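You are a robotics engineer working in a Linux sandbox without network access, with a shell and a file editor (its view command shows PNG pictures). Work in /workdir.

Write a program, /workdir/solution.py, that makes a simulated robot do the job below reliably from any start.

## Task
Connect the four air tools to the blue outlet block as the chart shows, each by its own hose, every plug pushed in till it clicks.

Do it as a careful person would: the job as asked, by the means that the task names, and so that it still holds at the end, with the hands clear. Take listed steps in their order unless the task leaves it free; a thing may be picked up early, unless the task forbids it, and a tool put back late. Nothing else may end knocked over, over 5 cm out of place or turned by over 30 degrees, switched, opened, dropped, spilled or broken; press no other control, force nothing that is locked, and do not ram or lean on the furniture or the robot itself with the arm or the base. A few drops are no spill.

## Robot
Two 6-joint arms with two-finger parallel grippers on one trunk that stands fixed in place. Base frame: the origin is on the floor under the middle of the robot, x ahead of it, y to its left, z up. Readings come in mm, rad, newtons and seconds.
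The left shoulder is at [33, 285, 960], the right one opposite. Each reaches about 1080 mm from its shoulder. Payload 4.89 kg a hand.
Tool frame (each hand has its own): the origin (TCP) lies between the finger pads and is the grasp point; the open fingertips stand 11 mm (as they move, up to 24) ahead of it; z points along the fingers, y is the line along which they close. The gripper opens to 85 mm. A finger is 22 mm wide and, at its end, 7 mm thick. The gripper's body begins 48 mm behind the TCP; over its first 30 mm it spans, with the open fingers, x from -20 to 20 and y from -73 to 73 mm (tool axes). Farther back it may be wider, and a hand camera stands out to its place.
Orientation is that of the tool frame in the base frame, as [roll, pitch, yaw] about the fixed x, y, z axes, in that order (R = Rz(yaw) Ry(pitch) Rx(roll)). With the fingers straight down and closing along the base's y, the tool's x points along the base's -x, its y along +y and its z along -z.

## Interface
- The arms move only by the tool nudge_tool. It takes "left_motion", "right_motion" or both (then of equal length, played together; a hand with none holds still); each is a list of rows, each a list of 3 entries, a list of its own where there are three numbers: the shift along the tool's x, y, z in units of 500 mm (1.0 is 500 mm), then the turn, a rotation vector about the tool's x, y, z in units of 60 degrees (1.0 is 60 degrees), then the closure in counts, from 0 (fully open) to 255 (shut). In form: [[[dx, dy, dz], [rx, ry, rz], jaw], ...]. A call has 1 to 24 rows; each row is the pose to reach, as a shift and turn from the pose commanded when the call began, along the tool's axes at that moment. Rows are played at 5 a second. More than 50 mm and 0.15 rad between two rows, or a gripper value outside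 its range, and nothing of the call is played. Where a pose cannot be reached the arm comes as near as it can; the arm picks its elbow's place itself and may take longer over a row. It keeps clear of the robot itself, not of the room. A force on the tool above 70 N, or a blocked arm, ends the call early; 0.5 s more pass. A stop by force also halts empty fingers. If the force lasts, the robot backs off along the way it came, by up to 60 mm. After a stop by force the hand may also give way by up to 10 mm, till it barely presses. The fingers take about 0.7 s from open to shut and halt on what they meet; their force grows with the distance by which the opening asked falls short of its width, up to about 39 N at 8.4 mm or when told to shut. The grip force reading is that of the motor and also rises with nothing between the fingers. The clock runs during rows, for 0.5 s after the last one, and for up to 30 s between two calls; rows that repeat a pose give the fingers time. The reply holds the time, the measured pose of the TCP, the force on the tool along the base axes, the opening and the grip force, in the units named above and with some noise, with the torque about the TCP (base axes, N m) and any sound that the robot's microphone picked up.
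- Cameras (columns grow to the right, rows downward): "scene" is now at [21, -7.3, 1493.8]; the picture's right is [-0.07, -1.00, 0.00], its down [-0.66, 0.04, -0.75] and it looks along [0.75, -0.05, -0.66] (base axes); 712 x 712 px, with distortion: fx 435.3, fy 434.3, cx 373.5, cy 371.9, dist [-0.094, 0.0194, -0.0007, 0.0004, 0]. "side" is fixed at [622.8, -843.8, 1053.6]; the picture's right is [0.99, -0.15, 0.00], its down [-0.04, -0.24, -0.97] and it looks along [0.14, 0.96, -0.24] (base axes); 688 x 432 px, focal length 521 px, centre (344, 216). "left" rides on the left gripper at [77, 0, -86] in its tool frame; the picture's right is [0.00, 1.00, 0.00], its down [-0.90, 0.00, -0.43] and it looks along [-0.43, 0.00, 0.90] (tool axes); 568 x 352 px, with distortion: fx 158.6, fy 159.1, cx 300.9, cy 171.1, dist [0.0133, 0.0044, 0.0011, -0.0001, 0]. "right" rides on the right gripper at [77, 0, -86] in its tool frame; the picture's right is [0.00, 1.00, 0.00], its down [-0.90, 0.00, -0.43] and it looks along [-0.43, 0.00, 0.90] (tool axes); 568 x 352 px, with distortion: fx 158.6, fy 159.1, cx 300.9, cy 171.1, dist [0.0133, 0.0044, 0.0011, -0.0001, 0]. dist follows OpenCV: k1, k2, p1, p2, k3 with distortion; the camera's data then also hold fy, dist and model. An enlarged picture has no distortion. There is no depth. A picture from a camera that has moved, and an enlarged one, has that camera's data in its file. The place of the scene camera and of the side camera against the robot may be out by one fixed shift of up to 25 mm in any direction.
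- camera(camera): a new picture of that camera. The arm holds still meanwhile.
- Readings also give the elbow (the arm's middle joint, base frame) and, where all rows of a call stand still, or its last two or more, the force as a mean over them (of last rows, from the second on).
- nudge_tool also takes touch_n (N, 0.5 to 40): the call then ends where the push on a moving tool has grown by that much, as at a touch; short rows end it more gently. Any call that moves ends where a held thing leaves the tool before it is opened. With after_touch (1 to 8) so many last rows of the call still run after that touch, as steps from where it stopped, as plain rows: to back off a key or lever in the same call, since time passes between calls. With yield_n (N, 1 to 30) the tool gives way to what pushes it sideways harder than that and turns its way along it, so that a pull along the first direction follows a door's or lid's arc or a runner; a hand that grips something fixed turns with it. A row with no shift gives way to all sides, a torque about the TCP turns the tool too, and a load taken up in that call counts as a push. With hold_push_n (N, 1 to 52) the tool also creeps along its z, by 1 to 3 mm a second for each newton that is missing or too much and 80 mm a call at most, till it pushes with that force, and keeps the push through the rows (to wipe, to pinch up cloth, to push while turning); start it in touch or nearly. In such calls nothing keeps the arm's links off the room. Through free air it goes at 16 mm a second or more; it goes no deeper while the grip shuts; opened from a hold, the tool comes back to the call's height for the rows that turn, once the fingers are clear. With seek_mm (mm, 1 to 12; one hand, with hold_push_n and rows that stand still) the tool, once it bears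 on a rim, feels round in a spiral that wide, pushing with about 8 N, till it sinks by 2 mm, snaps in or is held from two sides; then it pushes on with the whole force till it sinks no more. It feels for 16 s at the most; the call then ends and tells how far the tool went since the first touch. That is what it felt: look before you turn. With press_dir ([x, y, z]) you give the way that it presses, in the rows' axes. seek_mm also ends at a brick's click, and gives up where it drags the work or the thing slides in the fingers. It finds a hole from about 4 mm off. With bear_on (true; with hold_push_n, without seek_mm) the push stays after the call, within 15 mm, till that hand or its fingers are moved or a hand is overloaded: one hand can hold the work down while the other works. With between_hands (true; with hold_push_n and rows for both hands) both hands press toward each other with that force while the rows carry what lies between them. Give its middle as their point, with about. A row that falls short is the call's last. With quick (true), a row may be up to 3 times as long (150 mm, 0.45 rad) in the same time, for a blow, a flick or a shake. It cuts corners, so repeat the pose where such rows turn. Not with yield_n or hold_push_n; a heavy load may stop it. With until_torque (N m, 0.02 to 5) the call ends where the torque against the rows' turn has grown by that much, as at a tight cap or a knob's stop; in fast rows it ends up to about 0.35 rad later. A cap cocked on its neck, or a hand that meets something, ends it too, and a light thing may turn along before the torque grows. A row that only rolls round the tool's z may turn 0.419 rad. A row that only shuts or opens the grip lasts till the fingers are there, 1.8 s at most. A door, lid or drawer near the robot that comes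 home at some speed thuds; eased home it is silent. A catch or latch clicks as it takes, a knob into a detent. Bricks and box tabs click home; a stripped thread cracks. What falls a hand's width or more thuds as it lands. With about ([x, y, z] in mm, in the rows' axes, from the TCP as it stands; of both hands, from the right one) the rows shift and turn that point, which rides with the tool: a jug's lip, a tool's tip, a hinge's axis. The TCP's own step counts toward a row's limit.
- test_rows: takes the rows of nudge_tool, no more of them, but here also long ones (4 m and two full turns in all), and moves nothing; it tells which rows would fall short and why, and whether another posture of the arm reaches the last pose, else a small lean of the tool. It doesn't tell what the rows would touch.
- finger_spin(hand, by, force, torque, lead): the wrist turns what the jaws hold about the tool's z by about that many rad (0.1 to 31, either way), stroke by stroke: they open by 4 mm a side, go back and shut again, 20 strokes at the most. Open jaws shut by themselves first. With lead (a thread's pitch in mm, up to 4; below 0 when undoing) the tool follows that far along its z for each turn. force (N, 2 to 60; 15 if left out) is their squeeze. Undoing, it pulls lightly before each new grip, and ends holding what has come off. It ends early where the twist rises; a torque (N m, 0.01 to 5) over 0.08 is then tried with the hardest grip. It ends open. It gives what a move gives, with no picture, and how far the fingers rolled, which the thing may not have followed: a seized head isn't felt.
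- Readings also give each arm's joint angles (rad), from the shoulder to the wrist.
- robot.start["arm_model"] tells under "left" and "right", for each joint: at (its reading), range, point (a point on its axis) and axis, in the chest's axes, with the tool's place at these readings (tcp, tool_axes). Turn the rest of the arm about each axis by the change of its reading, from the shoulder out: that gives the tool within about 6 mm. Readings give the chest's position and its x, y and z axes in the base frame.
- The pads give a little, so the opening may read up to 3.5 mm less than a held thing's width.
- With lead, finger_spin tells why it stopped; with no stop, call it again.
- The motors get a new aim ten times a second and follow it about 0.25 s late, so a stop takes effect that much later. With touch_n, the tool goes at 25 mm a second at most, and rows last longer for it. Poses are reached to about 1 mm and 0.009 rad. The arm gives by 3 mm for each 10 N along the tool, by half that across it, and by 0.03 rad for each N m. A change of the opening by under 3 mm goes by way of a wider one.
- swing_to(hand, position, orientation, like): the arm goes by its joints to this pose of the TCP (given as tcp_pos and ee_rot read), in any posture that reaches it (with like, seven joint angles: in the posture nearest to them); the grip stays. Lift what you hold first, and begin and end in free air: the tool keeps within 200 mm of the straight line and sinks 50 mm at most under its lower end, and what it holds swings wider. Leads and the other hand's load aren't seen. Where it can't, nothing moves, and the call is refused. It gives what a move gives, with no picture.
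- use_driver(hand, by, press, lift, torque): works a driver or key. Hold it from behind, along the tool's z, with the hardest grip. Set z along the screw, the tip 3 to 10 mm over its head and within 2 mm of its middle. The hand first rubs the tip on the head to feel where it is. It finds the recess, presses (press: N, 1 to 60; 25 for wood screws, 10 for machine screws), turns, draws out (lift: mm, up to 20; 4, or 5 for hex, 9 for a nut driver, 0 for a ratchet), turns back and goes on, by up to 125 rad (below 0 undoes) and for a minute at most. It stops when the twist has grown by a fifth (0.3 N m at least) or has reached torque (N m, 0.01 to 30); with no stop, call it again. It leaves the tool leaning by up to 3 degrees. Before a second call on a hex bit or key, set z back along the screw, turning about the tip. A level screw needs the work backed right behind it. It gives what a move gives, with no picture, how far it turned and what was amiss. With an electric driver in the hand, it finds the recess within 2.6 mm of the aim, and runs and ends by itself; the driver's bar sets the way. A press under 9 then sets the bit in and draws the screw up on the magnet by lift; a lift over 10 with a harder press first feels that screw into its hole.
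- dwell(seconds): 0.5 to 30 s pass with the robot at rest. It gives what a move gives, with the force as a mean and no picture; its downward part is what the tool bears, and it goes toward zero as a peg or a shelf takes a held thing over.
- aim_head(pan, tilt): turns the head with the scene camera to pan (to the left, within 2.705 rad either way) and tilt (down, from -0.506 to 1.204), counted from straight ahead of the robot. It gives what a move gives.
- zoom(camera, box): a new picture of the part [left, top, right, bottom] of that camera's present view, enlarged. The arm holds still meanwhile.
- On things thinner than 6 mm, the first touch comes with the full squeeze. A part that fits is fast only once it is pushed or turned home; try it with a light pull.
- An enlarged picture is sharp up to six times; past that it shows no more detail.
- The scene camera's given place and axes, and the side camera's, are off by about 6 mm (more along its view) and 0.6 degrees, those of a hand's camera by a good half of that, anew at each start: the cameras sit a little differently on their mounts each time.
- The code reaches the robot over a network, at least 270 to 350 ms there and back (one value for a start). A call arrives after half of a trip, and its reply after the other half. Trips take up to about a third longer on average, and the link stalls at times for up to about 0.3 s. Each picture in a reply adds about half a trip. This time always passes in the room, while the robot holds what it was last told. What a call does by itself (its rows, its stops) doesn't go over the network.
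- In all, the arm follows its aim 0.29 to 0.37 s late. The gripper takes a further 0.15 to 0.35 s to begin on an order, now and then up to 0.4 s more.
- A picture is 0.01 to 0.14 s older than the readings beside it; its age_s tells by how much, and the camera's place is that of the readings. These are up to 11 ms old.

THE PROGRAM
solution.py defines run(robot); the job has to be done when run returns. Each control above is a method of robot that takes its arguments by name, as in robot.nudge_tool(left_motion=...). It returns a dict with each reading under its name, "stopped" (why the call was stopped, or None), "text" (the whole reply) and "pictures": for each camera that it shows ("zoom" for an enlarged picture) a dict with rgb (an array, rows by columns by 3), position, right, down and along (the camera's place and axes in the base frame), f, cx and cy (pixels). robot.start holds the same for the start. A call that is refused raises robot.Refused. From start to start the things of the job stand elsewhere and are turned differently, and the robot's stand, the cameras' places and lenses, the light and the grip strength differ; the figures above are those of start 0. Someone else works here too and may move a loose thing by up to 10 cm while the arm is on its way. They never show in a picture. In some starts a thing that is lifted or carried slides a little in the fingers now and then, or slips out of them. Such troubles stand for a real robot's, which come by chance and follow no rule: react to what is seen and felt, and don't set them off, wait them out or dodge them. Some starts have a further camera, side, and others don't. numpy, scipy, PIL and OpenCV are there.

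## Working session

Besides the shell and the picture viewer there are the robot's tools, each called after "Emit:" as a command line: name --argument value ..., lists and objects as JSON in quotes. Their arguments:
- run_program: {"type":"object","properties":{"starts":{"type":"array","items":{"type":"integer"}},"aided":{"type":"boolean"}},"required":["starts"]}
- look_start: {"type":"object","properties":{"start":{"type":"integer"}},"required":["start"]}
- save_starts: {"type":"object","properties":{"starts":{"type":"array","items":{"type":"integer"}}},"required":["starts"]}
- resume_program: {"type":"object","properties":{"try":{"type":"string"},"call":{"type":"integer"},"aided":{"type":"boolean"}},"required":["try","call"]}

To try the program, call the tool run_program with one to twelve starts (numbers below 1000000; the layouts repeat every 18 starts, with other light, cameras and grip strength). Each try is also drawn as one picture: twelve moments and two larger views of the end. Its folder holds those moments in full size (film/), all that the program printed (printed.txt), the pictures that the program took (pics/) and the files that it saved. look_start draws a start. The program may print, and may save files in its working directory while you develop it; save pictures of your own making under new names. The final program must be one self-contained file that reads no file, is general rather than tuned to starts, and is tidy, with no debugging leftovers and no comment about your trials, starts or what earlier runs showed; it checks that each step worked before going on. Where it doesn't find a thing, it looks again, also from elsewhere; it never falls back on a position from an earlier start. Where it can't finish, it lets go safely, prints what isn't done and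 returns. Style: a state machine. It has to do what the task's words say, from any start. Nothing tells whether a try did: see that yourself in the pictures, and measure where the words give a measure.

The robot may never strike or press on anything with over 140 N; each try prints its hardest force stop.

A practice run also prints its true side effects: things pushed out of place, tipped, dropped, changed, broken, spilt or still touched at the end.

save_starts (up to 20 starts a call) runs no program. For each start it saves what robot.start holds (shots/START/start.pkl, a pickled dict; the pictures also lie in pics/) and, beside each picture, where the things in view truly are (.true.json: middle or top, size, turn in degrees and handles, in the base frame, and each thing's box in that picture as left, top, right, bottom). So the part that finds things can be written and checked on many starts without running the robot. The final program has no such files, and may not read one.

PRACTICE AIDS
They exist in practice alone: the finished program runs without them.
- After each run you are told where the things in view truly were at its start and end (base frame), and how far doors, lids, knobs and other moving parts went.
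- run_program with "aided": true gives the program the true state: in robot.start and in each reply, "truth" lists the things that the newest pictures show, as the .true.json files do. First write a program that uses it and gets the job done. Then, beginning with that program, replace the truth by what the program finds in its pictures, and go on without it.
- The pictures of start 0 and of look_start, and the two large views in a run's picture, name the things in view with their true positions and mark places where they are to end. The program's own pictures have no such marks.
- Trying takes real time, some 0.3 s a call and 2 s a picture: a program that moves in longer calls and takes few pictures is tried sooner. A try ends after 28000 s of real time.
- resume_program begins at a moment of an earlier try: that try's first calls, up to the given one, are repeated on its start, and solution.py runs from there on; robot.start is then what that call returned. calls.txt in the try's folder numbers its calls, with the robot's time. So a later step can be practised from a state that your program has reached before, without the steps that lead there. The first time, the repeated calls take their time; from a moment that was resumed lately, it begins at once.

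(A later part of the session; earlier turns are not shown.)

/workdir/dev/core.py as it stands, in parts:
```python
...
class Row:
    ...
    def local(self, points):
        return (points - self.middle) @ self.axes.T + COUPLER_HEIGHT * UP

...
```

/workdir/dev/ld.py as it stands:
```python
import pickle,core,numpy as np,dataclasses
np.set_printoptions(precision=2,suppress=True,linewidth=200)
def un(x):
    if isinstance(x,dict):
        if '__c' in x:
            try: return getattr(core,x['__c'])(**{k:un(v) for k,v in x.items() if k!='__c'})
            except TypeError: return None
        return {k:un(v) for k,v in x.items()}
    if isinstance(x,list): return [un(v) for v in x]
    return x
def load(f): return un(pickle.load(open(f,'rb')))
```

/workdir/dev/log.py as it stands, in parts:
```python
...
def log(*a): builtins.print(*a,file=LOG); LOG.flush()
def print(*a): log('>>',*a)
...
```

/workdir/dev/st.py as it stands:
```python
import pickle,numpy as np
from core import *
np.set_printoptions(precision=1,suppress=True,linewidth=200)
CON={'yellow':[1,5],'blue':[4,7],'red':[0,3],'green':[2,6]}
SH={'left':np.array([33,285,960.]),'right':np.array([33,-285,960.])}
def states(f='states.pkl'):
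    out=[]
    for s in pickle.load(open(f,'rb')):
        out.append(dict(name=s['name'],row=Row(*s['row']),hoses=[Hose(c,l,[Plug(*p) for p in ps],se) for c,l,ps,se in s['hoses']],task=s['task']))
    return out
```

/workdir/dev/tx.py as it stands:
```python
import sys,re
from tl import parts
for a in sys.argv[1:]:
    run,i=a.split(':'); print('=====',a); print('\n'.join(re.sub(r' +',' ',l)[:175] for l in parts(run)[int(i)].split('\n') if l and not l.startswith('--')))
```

```bash
cd /workdir/dev; cp -r ../src ../old/src_020; python tl.py 20.106 20.113 20.107 20.102 | cut -c1-150; grep -E "^    green|pop" ../runs/020_start106/log.txt | cut -c1-140;  grep -E "^    red|pop" ../runs/020_start113/log.txt | tail -8| cut -c1-140
```

```text
20.106:0 - green 2 left firm [-140 187 24]   | clicked  
20.106:1 - red 3 left hose [-17 261 24] DRAW to [-47 306 24] plug -17 301 7/-15 -177 7 | 
20.106:2 T green 6 right firm [-191 -287 24]   | clicked  
20.106:3 - blue 4 left tilt 6 firm [-185 275 25]   | clicked  
20.106:4 T blue 7 right firm [-115 -215 24]   | clicked  
20.106:5 - yellow 1 left firm [-116 312 24]   | clicked  
20.106:6 - red 3 right lean 22 light [-23 -130 27]   | 
20.106:7 - red 3 left firm [-62 -93 24]   | clicked  
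20.106:8 T red 0 left firm [-44 379 24]   | clicked  
20.106:9 T yellow 5 right light [-102 -189 24] SHOVE   | the fingers didn't close on it alone. 
20.106:10 T yellow 5 right hose [-74 -106 24] DRAW to [-179 -31 24] plug -0 -204 7 |  l:F6stopped w:F15
20.106:11 T blue 4 left firm [-20 -24 61] INMOUTH   | clicked  
20.106:12 T green 2 left firm [-20 74 61] INMOUTH   | clicked  
20.106:13 T blue 7 right firm [-21 -223 61] INMOUTH   | clicked  
20.106:14 T yellow 5 right light [-98 -143 24] SHOVE   |  w:F5
20.106:15 T yellow 5 left hose [-179 -6 24] DRAW to [-104 98 24] plug -125 -175 13 | 
20.106:16 T yellow 5 right tilt 6 firm [-150 -59 25]   | clicked  
20.113:0 - green 6 right firm [-169 -304 24]   | clicked  
20.113:1 - blue 4 left tilt 6 firm [-178 225 25]   | the plug slipped out. 
20.113:2 - blue 7 right firm [-175 -315 24]   | clicked  
20.113:3 - yellow 5 right lean 30 light [-23 -111 27] SHOVE   | 
20.113:4 - yellow 5 right tilt 6 firm [-93 -100 25]   | clicked  
20.113:5 T yellow 1 left firm [-147 329 24]   | clicked  
20.113:6 T blue 4 left tilt 6 firm [-101 83 25]   | clicked  
20.113:7 T green 2 left firm [-142 187 24]   | the plug slipped out. 
20.113:8 T green 2 left firm [-134 173 24]   | clicked  
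20.113:9 - red 0 left lean -15 firm [-48 183 26]   | clicked  
20.113:10 T red 3 left hose [-120 131 28] DRAW to [-150 251 24] plug -60 -172 7 | 
20.113:11 T red 3 left lean 15 light [-97 -53 26]   | 
20.113:12 T red 3 left firm [-96 -115 24]   | the plug didn't snap in. 
20.113:13 T red 3 left hose [-148 141 24] DRAW to [-133 351 24] plug -29 -24 15 |  l:F5
20.113:14 T red 3 left light [-157 69 24]   | 
20.113:15 T red 3 left firm [-122 -39 24]   | the plug didn't snap in. 
20.113:16 T red 3 left tilt 6 firm [-54 16 33]   | clicked  
20.107:0 - blue 4 right firm [-198 179 24]   | clicked  
20.107:1 T blue 7 right firm [-176 -341 24]   | clicked  
20.107:2 - green 2 left tilt 6 firm [-47 302 25]   | clicked  
20.107:3 T green 6 right firm [-159 -266 24]   | clicked  
20.107:4 - yellow 5 right firm [-50 -295 24]   | the plug slipped out. 
20.107:5 - yellow 5 right firm [-82 -294 24]   | clicked  
20.107:6 T yellow 1 left lean -15 firm [-48 161 26]   | clicked  
20.107:7 - red 3 left hose [-136 254 24] DRAW to [-76 329 24] plug -121 300 7/-22 -132 7 | 
20.107:8 - red 0 left firm [-66 368 24]   | clicked  
20.107:9 T red 3 right hose [-74 -57 24] DRAW to [-163 2 24] plug -48 -101 7 |  l:F5stopped w:F12
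20.107:10 T blue 4 right firm [-21 -24 62] INMOUTH   | clicked  
20.107:11 T red 3 right light [-131 -43 24] SHOVE   | 
20.107:12 T red 3 left hose [-138 94 35] DRAW to [-167 244 24] plug -129 -169 8 | 
20.107:13 T red 3 right lean -15 light [-136 -19 26]   | 
20.107:14 T red 3 right light [-134 -28 24]   | 
20.107:15 T red 3 right hose [-142 -137 29] DRAW to [-82 57 24] plug -141 -169 7 | 
20.107:16 T red 3 left hose [-183 116 24] DRAW to [-183 326 24] plug -91 -5 19 | 
20.107:17 T red 3 right tilt 6 firm [-158 126 25]   | clicked  
20.102:0 - blue 4 left firm [-195 178 24]   | clicked  
20.102:1 T blue 7 right firm [-125 -357 24]   | clicked  
20.102:2 - green 2 left firm [-141 158 24]   | clicked  
20.102:3 - yellow 5 right firm [-30 -296 24]   | clicked  
20.102:4 T green 6 right firm [-178 -310 24]   | clicked  
20.102:5 T yellow 1 left firm [-94 208 24]   | clicked  
20.102:6 - red 3 left hose [-76 20 24] DRAW to [-76 65 24] plug -150 -198 7/1 249 7 | 
20.102:7 - red 0 left lean -15 firm [14 282 26]   | clicked  
20.102:8 T red 3 left hose [-125 130 24] DRAW to [-155 280 24] plug -136 -173 7 |  l:F6
20.102:9 T red 3 left light [-114 -9 24] SHOVE   | the fingers landed on something. 
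20.102:10 T red 3 left firm [-139 295 30]   | the fingers didn't close on it alone. 
20.102:11 T red 3 left light [-137 301 31] SHOVE   | the fingers didn't close on it alone. 
20.102:12 T red 3 left hose [-114 287 42] DRAW to [-114 182 24] plug -136 300 14 | 
20.102:13 T red 3 left firm [-96 -50 24]   | clicked  
    green 62  [None, None] [-138.8  194.8    7. ] y80 p-2 q0.74 [-190.9 -281.7    7. ] y-91 p3 q0.72
    green 62  [2, None] [-12.5  75.6  43.9] y-0 p3 q0.80 [-191.7 -294.9    7. ] y-91 p4 q0.71
    green 62  [2, None] [-12.6  75.7  43.8] y-0 p3 q0.79 [-191.6 -294.8    7. ] y-92 p4 q0.72
    green 61  [2, 6] [-12.6  75.7  43.9] y-0 p2 q0.79 [ -13.2 -159.7   43.9] y0 p1 q0.77
    green 61  [2, 6] [-12.4  75.7  43.9] y-0 p2 q0.79 [ -13.3 -159.6   44. ] y1 p2 q0.77
    green 62  [2, 6] [-12.7  75.5  43.9] y-0 p2 q0.79 [ -13.3 -159.8   44. ] y0 p0 q0.76
    green 61  [2, 6] [-12.7  75.6  43.9] y-0 p3 q0.79 [ -13.5 -159.8   44.1] y0 p2 q0.77
    green 62  [2, 6] [-12.8  75.6  44.1] y-0 p2 q0.79 [ -13.3 -159.7   44.2] y1 p1 q0.77
    green 62  [2, 6] [-12.8  75.6  44.1] y-0 p2 q0.79 [ -13.3 -159.7   44.1] y0 p1 q0.76
    green 62  [2, 6] [-12.6  75.6  43.8] y-0 p2 q0.79 [ -13.  -159.7   44. ] y1 p1 q0.75
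    green 62  [2, 6] [-12.5  75.6  44. ] y-0 p2 q0.79 [ -13.  -159.7   44.2] y0 p1 q0.75
    green 62  [2, 6] [-13.7  74.3  44.9] y2 p-1 q0.78 [ -13.5 -158.5   44.8] y-2 p-1 q0.76
    green 62  [2, 6] [-13.8  74.3  44.9] y2 p-1 q0.78 [ -13.2 -158.5   44.7] y-2 p-1 q0.77
    green 61  [2, 6] [-12.6  75.6  44.2] y-0 p1 q0.79 [ -13.4 -158.6   44.8] y-2 p-1 q0.76
    green 62  [2, 6] [-12.8  75.6  44.3] y-0 p1 q0.78 [ -13.5 -158.5   44.8] y-2 p-1 q0.76
    green 61  [2, 6] [-12.5  75.5  44.3] y0 p1 q0.78 [ -14.4 -159.9   44.9] y1 p-2 q0.75
    green 61  [2, 6] [-12.3  75.6  44.3] y-0 p1 q0.79 [ -14.2 -159.9   44.9] y1 p-2 q0.75
    green 61  [2, 6] [-12.6  75.6  44.4] y-0 p1 q0.80 [ -14.4 -159.8   44.8] y1 p-2 q0.76
    red 61  [0, None] [-12.7 225.1  44. ] y-0 p1 q0.72 [ -60.1 -172.6    7. ] y-72 p2 q0.71
    red 62  [0, None] [-12.4 225.9  44.7] y-2 p-1 q0.71 [-97.  -44.4   7. ] y-56 p2 q0.65
    red 62  [0, None] [-12.7 225.7  44.5] y-1 p0 q0.72 [ -95.4 -122.3    9.8] y-83 p-12 q0.74
    red 61  [0, None] [-12.7 225.5  44.5] y-1 p0 q0.74 [-29.9 -24.4  15. ] y-7 p-19 q0.70
    red 61  [0, None] [-13.6 227.   44.4] y-4 p-0 q0.71 [-152.9   56.5    7.5] y-69 p-8 q0.71
    red 62  [0, None] [-13.8 226.3  44.4] y-2 p0 q0.73 [-121.7  -46.6   10.5] y-87 p-17 q0.71
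    red 61  [0, None] [-13.6 226.   44.3] y-2 p1 q0.72 [-52.3  14.2  13.2] y-52 p-16 q0.63
    red 61  [0, 3] [-13.8 225.8  44.2] y-2 p0 q0.71 [-14.1  25.5  46. ] y-1 p-4 q0.78
```

```bash
cd /workdir/dev; cat > t31.py <<'E'
import re,glob
out=[]
for f in sorted(glob.glob('../runs/0*_start*/log.txt')):
    name=f.split('/')[2]; n=f'{int(name[:3])}.{name[9:]}'
    if int(name[:3])<12: continue
    parts=open(f).read().split('-- survey')[1:]
    clicked=set(); pops=0
    for i,txt in enumerate(parts):
        m=re.search(r'TASK (\w+) (\d).*INMOUTH',txt)
        if m:
            col,k=m.group(1),int(m.group(2)); h=re.search(r'    %s \d+ .*?\[(\w+), (\w+)\](.*)'%col,txt)
            pl=re.findall(r'\[([-\d. ]+)\] y(\S+) p(\S+)',h.group(3))[[h.group(1),h.group(2)].index(str(k))]
            push=re.search(r'-- push.*\n((?:   c.*\n)+)',txt)
            F=[round(-float(x)) for x in re.findall(r'F \[ *(\S+)',push.group(1))] if push else None
            X=[float(x) for x in re.findall(r' [lr] \d+ +\[ *(\S+)',push.group(1))] if push else None
            out.append((-12-float(pl[0].split()[0]),n+':%d'%i,k,'was' if k in clicked else 'new','pops',pops,'SNAP' if 'snap' in (push.group(1) if push else '') else '-',F,X and round(X[-1]-X[0],1)))
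        if re.search(r' pop',txt): pops+=1
        for k in re.findall(r'clicked into coupler (\d)',txt): clicked.add(int(k))
for o in sorted(out): print('%.1f'%o[0],*o[1:])
E
python t31.py | cut -c1-130
```

```text
Traceback (most recent call last):
  File "/workdir/dev/t31.py", line 12, in <module>
    pl=re.findall(r'\[([-\d. ]+)\] y(\S+) p(\S+)',h.group(3))[[h.group(1),h.group(2)].index(str(k))]
       ~~~~~~~~~~~~~~~~~~~~~~~~~~~~~~~~~~~~~~~~~~~~~~~~~~~~~~^^^^^^^^^^^^^^^^^^^^^^^^^^^^^^^^^^^^^^^
IndexError: list index out of range
```

```bash
cd /workdir/dev; sed -i 's/if int(name\[:3\])<12: continue/if int(name[:3])<14: continue/; s/^            pl=re.findall(r.*$/            pl=re.findall(r"\\[([-\\d. ]+)\\] y",h.group(3))[[h.group(1),h.group(2)].index(str(k))],/' t31.py; python t31.py | cut -c1-130
```

```text
0.5 17.83:13 2 was pops 0 - [3, 13, 18, 21, 20, 21, 21] 8.4
1.1 14.41:10 4 was pops 1 - [7, 14, 21, 22, 23, 23, 22] 9.4
1.2 17.80:13 2 was pops 0 - [6, 13, 15, 23, 28] 1.8
1.4 17.83:12 3 was pops 0 - [10, 14, 18, 23, 23, 21, 23] 8.0
1.5 19.72:17 6 was pops 1 - [8, 14, 18, 25, 26] 3.8
1.6 17.82:16 3 was pops 0 - [6, 11, 14, 19, 24, 25, 24, 25] 8.7
1.6 17.82:22 2 was pops 0 - [6, 12, 18, 22, 25, 25, 25, 25] 8.7
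1.8 20.106:11 4 was pops 0 - [7, 12, 18, 22, 24, 31] 3.4
1.8 20.106:12 2 was pops 0 - [4, 10, 16, 21, 24, 27] 3.6
1.9 17.84:28 0 was pops 1 - [6, 13, 20, 24, 30] 0.5
1.9 19.84:22 0 was pops 0 - [6, 12, 13, 21, 28] 2.5
2.0 15.61:16 1 was pops 0 - [7, 12, 14, 18, 27] 2.3
2.0 18.95:9 2 was pops 0 - [8, 12, 17, 22, 29] 1.9
2.1 16.78:10 7 was pops 0 - [7, 11, 13, 20, 25, 29] 3.6
2.1 16.84:10 4 was pops 0 - [6, 13, 16, 21, 28] 1.8
2.1 17.80:7 5 was pops 0 - [6, 11, 13, 18, 24, 29] 2.6
2.1 17.84:10 5 was pops 0 - [6, 12, 14, 23, 26] 2.0
2.2 17.76:13 5 was pops 0 - [6, 12, 17, 22, 27] 1.9
2.2 17.84:20 4 was pops 1 - [6, 12, 16, 22, 26, 30] 3.7
2.2 19.80:12 4 was pops 0 - [10, 12, 15, 20, 27] 2.7
2.2 19.80:15 4 was pops 0 - [6, 12, 14, 21, 26, 31] 2.9
2.3 14.36:8 4 was pops 0 - [8, 12, 16, 21, 24, 24, 24] 9.5
2.3 16.72:7 0 was pops 0 - [4, 11, 15, 22, 25, 26, 26] 7.6
2.3 16.86:28 3 was pops 1 - [5, 12, 17, 22, 26, 27] 4.2
2.3 17.74:30 4 was pops 0 - [7, 12, 17, 20, 21, 21, 21, 22] 9.5
2.3 17.74:32 6 was pops 0 - [7, 12, 18, 18, 18, 18] 8.3
2.3 20.106:13 7 was pops 0 - [6, 12, 16, 24, 28] 2.1
2.5 15.61:34 1 was pops 0 - [6, 12, 14, 22, 26] 2.5
2.5 19.84:19 7 was pops 0 - [7, 12, 12, 18, 24, 31] 3.4
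2.6 17.80:16 5 was pops 0 - [6, 12, 14, 19, 25, 30] 2.7
2.6 18.97:23 1 was pops 0 - [6, 11, 13, 15, 17, 17, 17] 9.6
2.7 14.44:16 4 was pops 0 - [7, 12, 15, 18, 23, 26, 26] 6.6
2.7 15.61:24 1 was pops 0 - [6, 12, 14, 20, 24, 27] 4.0
2.7 17.84:14 2 was pops 0 - [3, 12, 13, 19, 25, 29] 3.4
2.7 18.91:4 3 new pops 0 SNAP [5, 13, 14, 16] 4.3
2.8 17.76:42 4 was pops 0 - [7, 12, 12, 18, 23, 28] 3.3
2.8 17.86:24 1 was pops 0 - [7, 12, 16, 23, 27] 2.7
2.8 20.107:10 4 was pops 0 - [6, 12, 14, 19, 21, 21, 21, 21] 10.3
2.9 19.75:15 1 new pops 0 SNAP [7, 13, 13, 13, 17, 18] 6.9
3.0 15.71:9 0 was pops 0 - [3, 12, 12, 16, 20, 20, 20, 22] 10.0
3.0 18.97:19 0 was pops 0 - [7, 12, 14, 16, 16, 16, 17] 9.7
3.1 19.73:14 0 new pops 0 SNAP [4, 12, 13, 17] 3.5
3.2 14.41:16 0 was pops 1 - [3, 11, 12, 17, 23, 25, 25, 25, 25] 10.9
3.2 19.72:15 1 was pops 1 - [7, 12, 15, 23, 25, 26, 26, 26, 28] 10.4
3.2 19.84:17 4 was pops 0 - [6, 12, 12, 15, 22, 29] 3.9
3.3 14.41:18 2 was pops 1 - [6, 12, 14, 19, 24, 26, 25, 26, 26] 11.2
3.3 17.80:11 5 was pops 0 - [6, 12, 12, 18, 23, 29] 3.5
3.4 17.76:21 2 was pops 0 - [6, 13, 13, 17, 24, 29] 3.2
3.5 14.41:9 4 was pops 1 - None None
4.2 19.80:17 4 was pops 0 - [2, 9, 13, 12, 17, 23, 29] 4.8
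4.3 17.80:21 7 new pops 0 SNAP [4, 13, 16, 13, 20] 5.0
4.4 19.74:16 6 was pops 0 - [4, 11, 12, 12, 18, 20, 21, 21, 21] 11.3
4.5 18.91:14 1 new pops 0 SNAP [6, 11, 13, 14, 15, 15] 8.6
4.6 18.97:1 4 new pops 0 SNAP [6, 8, 15, 17, 14, 14, 17, 17] 11.6
4.8 17.76:43 2 was pops 0 - [3, 10, 13, 12, 16, 24, 28] 4.9
4.9 18.94:2 5 new pops 0 SNAP [7, 13, 16, 14, 16] 5.4
5.1 19.74:23 4 new pops 0 SNAP [7, 13, 16, 13, 15, 17, 21] 6.7
5.6 16.83:17 2 was pops 1 - [6, 12, 16, 15, 18, 22, 23, 23, 23, 22] 13.6
5.7 14.44:18 7 new pops 0 SNAP [8, 12, 16, 12, 17, 24] 6.1
5.8 18.91:11 6 new pops 0 - [7, 13, 16, 15, 16, 15, 15, 15] 12.2
7.2 17.85:17 1 was pops 0 - [12, 18, 23, 27] 1.3
```

```bash
cd /workdir/dev; export OMP_NUM_THREADS=1; python ev2.py; cat > t32.py <<'E'
from st import *
import re,collections
S=[s for s in states('states2.pkl') if int(s['name'].split('.')[0])>=14]
runs=collections.defaultdict(list)
for s in S: runs[s['name'].split(':')[0]].append(s)
first=[];dev=[];byk=collections.defaultdict(list);last=[]
for n,L in runs.items():
    cl=set(); g0={}; cur={}
    for s in L:
        row=s['row']
        gaps={k:-12-row.local(p.centre)[0] for h in s['hoses'] for k,p in zip(h.seats,h.plugs) if k is not None}
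        for k in cl&set(gaps):
            if k not in g0: g0[k]=gaps[k]; first.append(gaps[k]); byk[k].append(gaps[k])
            else: dev.append(gaps[k]-g0[k])
            cur[k]=gaps[k]
        if s['task']:
            for x in s['task']['says']:
                m=re.search(r'clicked into coupler (\d)',x)
                if m: cl.add(int(m.group(1)))
    last+= [(round(v,1),round(g0[k],1),n,k) for k,v in cur.items()]
np.set_printoptions(precision=2)
print('first',len(first),np.percentile(first,[1,10,50,90,97,99,100]))
print('dev',len(dev),np.percentile(dev,[1,10,50,90,95,97,99]))
for k in sorted(byk): print(k,np.percentile(byk[k],[10,50,90,100]))
print(sorted(last)[-30:])
E
python t32.py
```

```text
1641
first 559 [-0.31  0.22  0.77  1.38  1.7   1.91  2.32]
dev 5494 [-0.44 -0.2   0.05  0.35  0.52  0.7   1.13]
0 [0.11 0.83 1.38 1.91]
1 [0.33 0.92 1.47 2.32]
2 [0.24 0.74 1.11 1.78]
3 [0.36 0.78 1.34 2.13]
4 [0.33 0.77 1.19 1.54]
5 [0.28 0.69 1.18 1.71]
6 [0.22 0.76 1.46 2.07]
7 [0.02 0.7  1.5  2.09]
[(np.float64(1.7), np.float64(1.4), '14.52', 3), (np.float64(1.7), np.float64(1.4), '15.60', 7), (np.float64(1.7), np.float64(1.4), '18.96', 7), (np.float64(1.7), np.float64(1.5), '18.100', 1), (np.float64(1.7), np.float64(1.5), '20.108', 7), (np.float64(1.7), np.float64(1.7), '14.52', 5), (np.float64(1.7), np.float64(1.7), '14.52', 7), (np.float64(1.8), np.float64(0.7), '20.113', 0), (np.float64(1.8), np.float64(1.1), '16.76', 1), (np.float64(1.8), np.float64(1.5), '18.100', 0), (np.float64(1.8), np.float64(1.8), '14.43', 0), (np.float64(1.8), np.float64(1.8), '20.111', 2), (np.float64(1.8), np.float64(1.8), '20.111', 3), (np.float64(1.8), np.float64(1.9), '18.91', 7), (np.float64(1.8), np.float64(2.0), '20.107', 6), (np.float64(1.8), np.float64(2.1), '18.93', 6), (np.float64(1.9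), np.float64(1.1), '16.86', 1), (np.float64(1.9), np.float64(1.2), '18.92', 6), (np.float64(1.9), np.float64(1.7), '18.93', 7), (np.float64(1.9), np.float64(1.8), '19.72', 3), (np.float64(2.0), np.float64(1.2), '20.102', 0), (np.float64(2.0), np.float64(1.4), '16.83', 6), (np.float64(2.0), np.float64(1.8), '16.73', 3), (np.float64(2.0), np.float64(1.9), '20.111', 0), (np.float64(2.0), np.float64(2.1), '20.107', 7), (np.float64(2.0), np.float64(2.3), '20.111', 1), (np.float64(2.1), np.float64(1.4), '14.36', 0), (np.float64(2.1), np.float64(2.1), '20.113', 3), (np.float64(2.2), np.float64(1.0), '16.83', 3), (np.float64(2.4), np.float64(1.2), '20.106', 6)]
```

```bash
cd /workdir/runs; ls 020_start106; ls 020_start106/film 020_start106/pics | head -30; head -c 1500 020_start106/calls.txt; grep -h "Row(" 020_start1{06,11,07,13}/log.txt | cut -c1-200
```

```text
calls.txt
d.pkl
film
film.png
log.txt
pics
printed.txt
solution.py
020_start106/film:
00_0s.png
01_23s.png
02_61s.png
03_87s.png
04_136s.png
05_171s.png
06_248s.png
07_308s.png
08_428s.png
09_533s.png
10_695s.png
11_748s.png

020_start106/pics:
000_left.json
000_left.png
000_right.json
000_right.png
000_scene.json
000_scene.png
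000_side.json
000_side.png
002_scene.json
002_scene.png
003_zoom.json
003_zoom.png
004_zoom.json
004_zoom.png
005_zoom.json
1 2.0 s nudge_tool
2 2.3 s camera
3 2.8 s zoom
4 3.3 s zoom
5 3.8 s zoom
6 4.2 s zoom
7 4.6 s zoom
8 8.5 s nudge_tool
9 8.8 s zoom
10 9.2 s zoom
11 12.0 s nudge_tool
12 12.3 s zoom
13 12.7 s zoom
14 15.6 s nudge_tool
15 15.9 s zoom
16 16.3 s zoom
17 19.1 s nudge_tool
18 19.4 s zoom
19 19.9 s zoom
20 23.2 s nudge_tool
21 23.5 s zoom
22 23.9 s zoom
23 26.3 s nudge_tool
24 26.6 s zoom
25 27.1 s zoom
26 32.9 s nudge_tool
27 33.2 s zoom
28 36.8 s nudge_tool
29 38.1 s nudge_tool
30 40.0 s nudge_tool
31 44.9 s nudge_tool
32 45.1 s zoom
33 46.9 s nudge_tool
34 48.5 s nudge_tool
35 50.0 s nudge_tool
36 51.5 s nudge_tool
37 53.0 s nudge_tool
38 54.4 s nudge_tool
39 55.9 s nudge_tool
40 57.4 s nudge_tool
41 58.9 s nudge_tool
42 61.0 s nudge_tool
43 62.4 s nudge_tool
44 64.1 s nudge_tool
45 67.6 s nudge_tool
46 70.8 s nudge_tool
47 71.1 s zoom
48 71.6 s zoom
49 74.0 s nudge_tool
50 74.2 s zoom
51 74.7 s zoom
52 81.4 s nudge_tool
53 81.7 s zoom
54 85.4 s nudge_tool
55 86.7 s nudge_tool
56 88.7 s nudge_tool
57 89.8 s nudge_tool
58 93.8 s nudge_tool
59 95.8 s nudge_tool
60 100.7 s nudge_tool
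61 104.4 s nudge_tool
62 104.7 s zoom
63 105.1 s zoom
64 107.5 s nudge_tool
65 107.8 s zoom
66 108.3 s zoom
67 115.3 s nudge_tool
68 115.6 s zoom
69 119.1 s nudge_tool
70 120.4 s nudge_tool
71 122.2 s nudge_tool
72 123.3 s nudge_tool
73 136.0 s nudge_tool
74 136.3 s zoom
75 138.0 s nudge_tool
76 139.7 s nudge_tool
77 141.1 s nudge_tool
78 142.6 s nudge_tool
79 144.1 s nudge_tool
80 145.6 s nudge_tool
81Row(middle=array([883.1,  59.1, 784.7]), yaw=np.float64(0.003959892160706545), offsets=array([ 225.1,  160.1,   75.1,   25. ,  -25.1,  -75.1, -160.1, -225. ])) {'scene': array([0., 0., 0., 0., 0., 0.]
Row(middle=array([783.1, -90.2, 782.9]), yaw=np.float64(0.0013382461695261808), offsets=array([ 224.9,  159.9,   75. ,   24.9,  -24.8,  -74. , -160.2, -225.5])) {'scene': array([0., 0., 0., 0., 0., 0.
Row(middle=array([882.2, -40.7, 784.2]), yaw=np.float64(0.0021653778057765362), offsets=array([ 225.5,  160.3,   75. ,   25. ,  -25.4,  -75.3, -160.1, -225.1])) {'scene': array([0., 0., 0., 0., 0., 0.
Row(middle=array([882.8,  60.5, 784.1]), yaw=np.float64(-0.0020532328074635425), offsets=array([ 225. ,  160. ,   75. ,   25.2,  -25. ,  -75.1, -160. , -225. ])) {'scene': array([0., 0., 0., 0., 0., 0
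```

```bash
cd /workdir; ls shots/0 shots/0/pics 2>/dev/null | head -20; python - <<'E'
import json,glob
f=sorted(glob.glob('shots/0/**/*scene.true.json',recursive=True))[0]
d=json.load(open(f)); print(json.dumps(d)[:2500])
E
```

```text
shots/0:
pics
start.pkl

shots/0/pics:
000_left.json
000_left.png
000_left.true.json
000_right.json
000_right.png
000_right.true.json
000_scene.json
000_scene.png
000_scene.true.json
000_side.json
000_side.png
000_side.true.json
{"time_s": 0.0, "things": [{"name": "yellow air hose", "centre": [849.0, -77.0, 743.0], "corners": [[865.0, -296.0, 747.0], [816.0, 140.0, 747.0], [816.0, 140.0, 747.0], [865.0, -296.0, 747.0]], "top_z": 747.0, "box": [284, 369, 452, 392]}, {"name": "yellow plug", "centre": [812.0, 159.0, 747.0], "size": [14.0, 16.0, 44.0], "yaw": 72.0, "tilt": 90, "foot_top_z": [740.0, 754.0], "box": [268, 388, 285, 396]}, {"name": "yellow plug", "centre": [865.0, -316.0, 747.0], "size": [14.0, 16.0, 44.0], "yaw": 56.0, "tilt": 90, "foot_top_z": [740.0, 754.0], "box": [452, 366, 468, 372]}, {"name": "blue air hose", "centre": [711.0, -135.0, 743.0], "corners": [[725.0, -354.0, 747.0], [698.0, 85.0, 747.0], [698.0, 85.0, 747.0], [725.0, -354.0, 747.0]], "top_z": 747.0, "box": [304, 406, 488, 427]}, {"name": "blue plug", "centre": [696.0, 105.0, 747.0], "size": [14.0, 16.0, 44.0], "yaw": 33.0, "tilt": 90, "foot_top_z": [740.0, 754.0], "box": [286, 423, 305, 430]}, {"name": "blue plug", "centre": [727.0, -374.0, 747.0], "size": [14.0, 16.0, 44.0], "yaw": 107.0, "tilt": 90, "foot_top_z": [740.0, 754.0], "box": [488, 402, 505, 410]}, {"name": "red air hose", "centre": [861.0, 81.0, 743.0], "corners": [[886.0, -137.0, 747.0], [836.0, 300.0, 747.0], [836.0, 300.0, 747.0], [886.0, -137.0, 747.0]], "top_z": 747.0, "box": [222, 366, 392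, 389]}, {"name": "red plug", "centre": [834.0, 320.0, 747.0], "size": [14.0, 16.0, 44.0], "yaw": 107.0, "tilt": 90, "foot_top_z": [740.0, 754.0], "box": [205, 386, 222, 392]}, {"name": "red plug", "centre": [889.0, -157.0, 747.0], "size": [14.0, 16.0, 44.0], "yaw": 114.0, "tilt": 90, "foot_top_z": [740.0, 754.0], "box": [392, 362, 408, 369]}, {"name": "green air hose", "centre": [788.0, -8.0, 743.0], "corners": [[843.0, -222.0, 747.0], [734.0, 205.0, 747.0], [734.0, 205.0, 747.0], [843.0, -222.0, 747.0]], "top_z": 747.0, "box": [255, 376, 426, 417]}, {"name": "green plug", "centre": [729.0, 224.0, 747.0], "size": [14.0, 16.0, 44.0], "yaw": 159.0, "tilt": 90, "foot_top_z": [740.0, 754.0], "box": [236, 414, 255, 423]}, {"name": "green plug", "centre": [848.0, -241.0, 747.0], "size": [14.0, 16.0, 44.0], "yaw": 143.0, "tilt": 90, "foot_top_z": [740.0, 754.0], "box": [426, 371, 441, 379]}]}
```

```bash
cd /workdir/dev; python tx.py 20.113:16 | cut -c1-130; python tx.py 20.113:15 | cut -c1-130 | tail -32
```

```text
===== 20.113:16
 c362 t786
 yellow 62 [1, 5] [-12.8 160. 44.9] y-0 p-1 q0.70 [-12.9 -75.1 44. ] y-0 p3 q0.75
 blue 61 [4, 7] [-12.7 -24.5 44.6] y-1 p0 q0.61 [ -12.8 -224.6 44.1] y-1 p2 q0.75
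 red 61 [0, None] [-13.6 226. 44.3] y-2 p1 q0.72 [-52.3 14.2 13.2] y-52 p-16 q0.63
 green 62 [2, 6] [-12.9 75. 44. ] y0 p2 q0.78 [ -12.7 -159.7 44.4] y-0 p1 q0.78
 TASK red 3 left tilt 6 lean 0 firm place [-6.8 0. 18.9] [-54.3 16.8 33. ] 
 fit approach [-0.5 0.7 0. ] dyaw 0.06 dpitch -0.00 q 0.82
 c371 t804 l 13 {'touch_n': 8.0} [828.7 77.8 768.7] e [ 0.4 -0.7 -2. ] F [-0.4 -0.9 0.5] gap 20.9 
 c372 t806 l 2 [828.5 78.8 768.8] e [ 0.4 0.1 -0.2] F [0.3 1. 0.1] gap 20.9 
 c373 t808 l 3 [828.4 78.7 768.8] e [ 0.3 -0. -0.2] F [-0.1 -0.1 -0.1] gap 13.5 
 place [-6.5 -0. 13.8] grip 38.6
 c374 t809 l 1 [829.4 78.9 771.8] e [ 0.9 0.6 -0.1] F [ 0. -1. -0.5] gap 13.5 
 c375 t815 l 15 {'touch_n': 6.0} [841.8 85.9 797.7] e [2.8 0.2 0.2] F [ 0.3 0. -0.2] gap 13.5 
 fit line_up [0.6 0.6 0. ] dyaw -0.01 dpitch -0.00 q 0.76
 c377 t817 l 2 [847.3 85.6 796.9] e [-0.4 0.2 -0.6] F [-0.1 -0.5 -0.2] gap 13.5 
 place [-6.8 0.3 13.8] grip 38.8
 c378 t819 l 4 [851.2 84.3 797.6] e [-1.9 -0.9 -0.3] F [ 0.1 0.5 -0.1] gap 13.5 
 c379 t821 l 3 [852.8 85.9 797.7] e [-2.5 -0.1 -0.1] F [ 0.2 -0.1 -0.2] gap 13.5 
 c380 t822 l 3 [853.5 85.4 797.6] e [-4. -0.2 -0.1] F [-5.4 0.6 1. ] gap 13.5 
 c381 t824 l 3 [853.6 85.4 797.7] e [-6.1 -0.4 -0.3] F [-8.5 0.8 1.9] gap 13.5 
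 c382 t825 l 3 [853.9 85.2 797.9] e [-8. -0.8 -0.5] F [-18.4 2.7 2. ] gap 13.5 
 c383 t836 l 3 {'hold_push_n': 10.0, 'seek_mm': 6.0, 'press_dir': [-0.9945218953682732, 6.929283619085983e-17, 0.10452846326765373
 c384 t837 l 3 [857.4 85.7 801.2] e [-2. -0.2 0.3] F [-11. 2.6 1.7] gap 13.5 
 c385 t839 l 3 [857.5 85.7 801.3] e [-4.1 -0.8 0. ] F [-13.7 2.9 0.9] gap 13.5 
 c386 t840 l 3 [857.9 85.9 801.3] e [-5.9 -1.4 -0.1] F [-17.4 0.5 1.7] gap 13.5 
 c387 t842 l 3 [858.7 85.9 801.5] e [-7.3 -1.4 -0.2] F [-23. 0.1 3.7] gap 13.5 
 c388 t844 l 3 [861.2 85.9 801.2] e [-7. -1.4 -1.2] F [-21.2 -0.4 2.2] gap 13.5 snap 
 c389 t846 l 6 [861.2 85.8 800.9] e [-1.5 -1.5 -1.5] F [-6.7 -0.1 -0.6] gap 13.5 
 c390 t848 l 3 [861.2 85.9 800.9] e [-0.3 -1.4 -1.5] F [-1.8 -2.6 -3. ] gap 13.5 
 c391 t850 l 4 [861.1 85.9 800.8] e [ 1.3 -1.4 -1.6] F [ 4.5 -3.3 -4.1] gap 13.5 
>> The red hose has clicked into coupler 3.
 c392 t853 l 9 [855.3 87.5 864.4] e [-1. -0.1 -0.7] F [-0.8 0. -0.3] gap 21.3 
===== 20.113:15
 c335 t729
 yellow 62 [1, 5] [-13. 160.1 45. ] y-0 p-1 q0.70 [-12.8 -75.1 44. ] y-0 p3 q0.75
 blue 61 [4, 7] [-12.7 -24.5 44.6] y-1 p0 q0.61 [ -12.6 -224.7 44.1] y-1 p2 q0.76
 red 62 [0, None] [-13.8 226.3 44.4] y-2 p0 q0.73 [-121.7 -46.6 10.5] y-87 p-17 q0.71
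 green 62 [2, 6] [-12.9 75.2 44. ] y0 p2 q0.78 [ -12.6 -159.8 44.2] y0 p1 q0.78
 TASK red 3 left tilt 0 lean 0 firm place [-7. 0. 17.] [-122.1 -39.6 24. ] 
 fit approach [3.2 0.5 0.1] dyaw 0.02 dpitch -0.00 q 0.83
 c344 t748 l 13 {'touch_n': 8.0} [760.2 16.3 763.8] e [-1. -1.7 2.2] F [ 0.7 -0.3 0.9] gap 21.2 stopped in row 13 (left hand): the
 c345 t749 l 2 [760.9 18.5 764.2] e [-0.3 0.5 0.2] F [ 0.4 -0.4 0.5] gap 20.7 
 c346 t751 l 3 [760.8 18.4 764.4] e [-0.4 0.4 0.4] F [-0.4 -0.2 0.2] gap 15.8 
 place [-7.4 0. 16.6] grip 38.5
 c347 t753 l 1 [760.8 18.2 766.2] e [-0.4 0.2 -0.8] F [-0.8 0.1 -0.6] gap 15.8 
 c348 t762 l 21 {'touch_n': 6.0} [840. 86.3 800.6] e [ 0.5 0.6 -0.4] F [-0.1 0.3 0. ] gap 15.8 
 fit line_up [1.5 1. 0.1] dyaw -0.01 dpitch -0.01 q 0.63
 c350 t764 l 3 [847. 85.8 800.8] e [-0.7 0.6 -0.2] F [-0.3 0.7 -0.3] gap 15.8 
 place [-8.2 0.5 16.5] grip 38.5
 c351 t766 l 4 [853.3 85.5 802.6] e [-0.1 0.5 1.6] F [ 0.2 -0.3 -0.1] gap 15.8 
 c352 t768 l 3 [855.5 84.8 801.7] e [-0.1 0.1 1.7] F [ 0.1 -0. -0.1] gap 15.8 
 c353 t769 l 3 [857.3 85.4 800.6] e [-0.5 0.5 1. ] F [ 0.2 0.1 -0.3] gap 15.8 
 c354 t771 l 3 [858.2 84.5 800.5] e [-1.8 -0.2 0.8] F [-4.4 0.6 1. ] gap 15.8 
 c355 t772 l 3 [858.3 84.3 800.6] e [-3.9 -0.9 0.3] F [-9. 2.1 0.6] gap 15.8 
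 c356 t774 l 3 [858.5 84.5 800.7] e [-5.9 -1.7 0. ] F [-13.4 -1.1 0.6] gap 15.8 
 c357 t776 l 3 [858.7 84.5 800.9] e [-7.9 -1.8 -0.1] F [-19.5 -0.1 1.9] gap 15.8 
 c358 t777 l 3 [862.5 85. 802.9] e [-6.3 -1.6 1.4] F [-19.4 -1.5 4.2] gap 13.8 
 c359 t779 l 3 [862.7 84.9 802.9] e [-8.3 -1.3 1.5] F [-23.8 0.7 6.4] gap 13.8 
 c360 t781 l 3 [864.6 85.1 803.1] e [-8.6 -1.4 1.2] F [-28.8 0.8 6.8] gap 13.8 
 c361 t783 l 8 [863.8 85.6 802.5] e [-1.7 -0.9 0.6] F [-3.4 -0.9 0.4] gap 13.8 
>> The red hose: the plug didn't snap in.
 c362 t786 l 9 [864. 86.7 864.6] e [-1.5 0.2 -0.5] F [ 0.2 -0.6 -0.1] gap 21.6 
```

```bash
cd /workdir/dev; python top.py 20.113:9:17 20.106:8:17 >/dev/null
```

```text
(no output)
```

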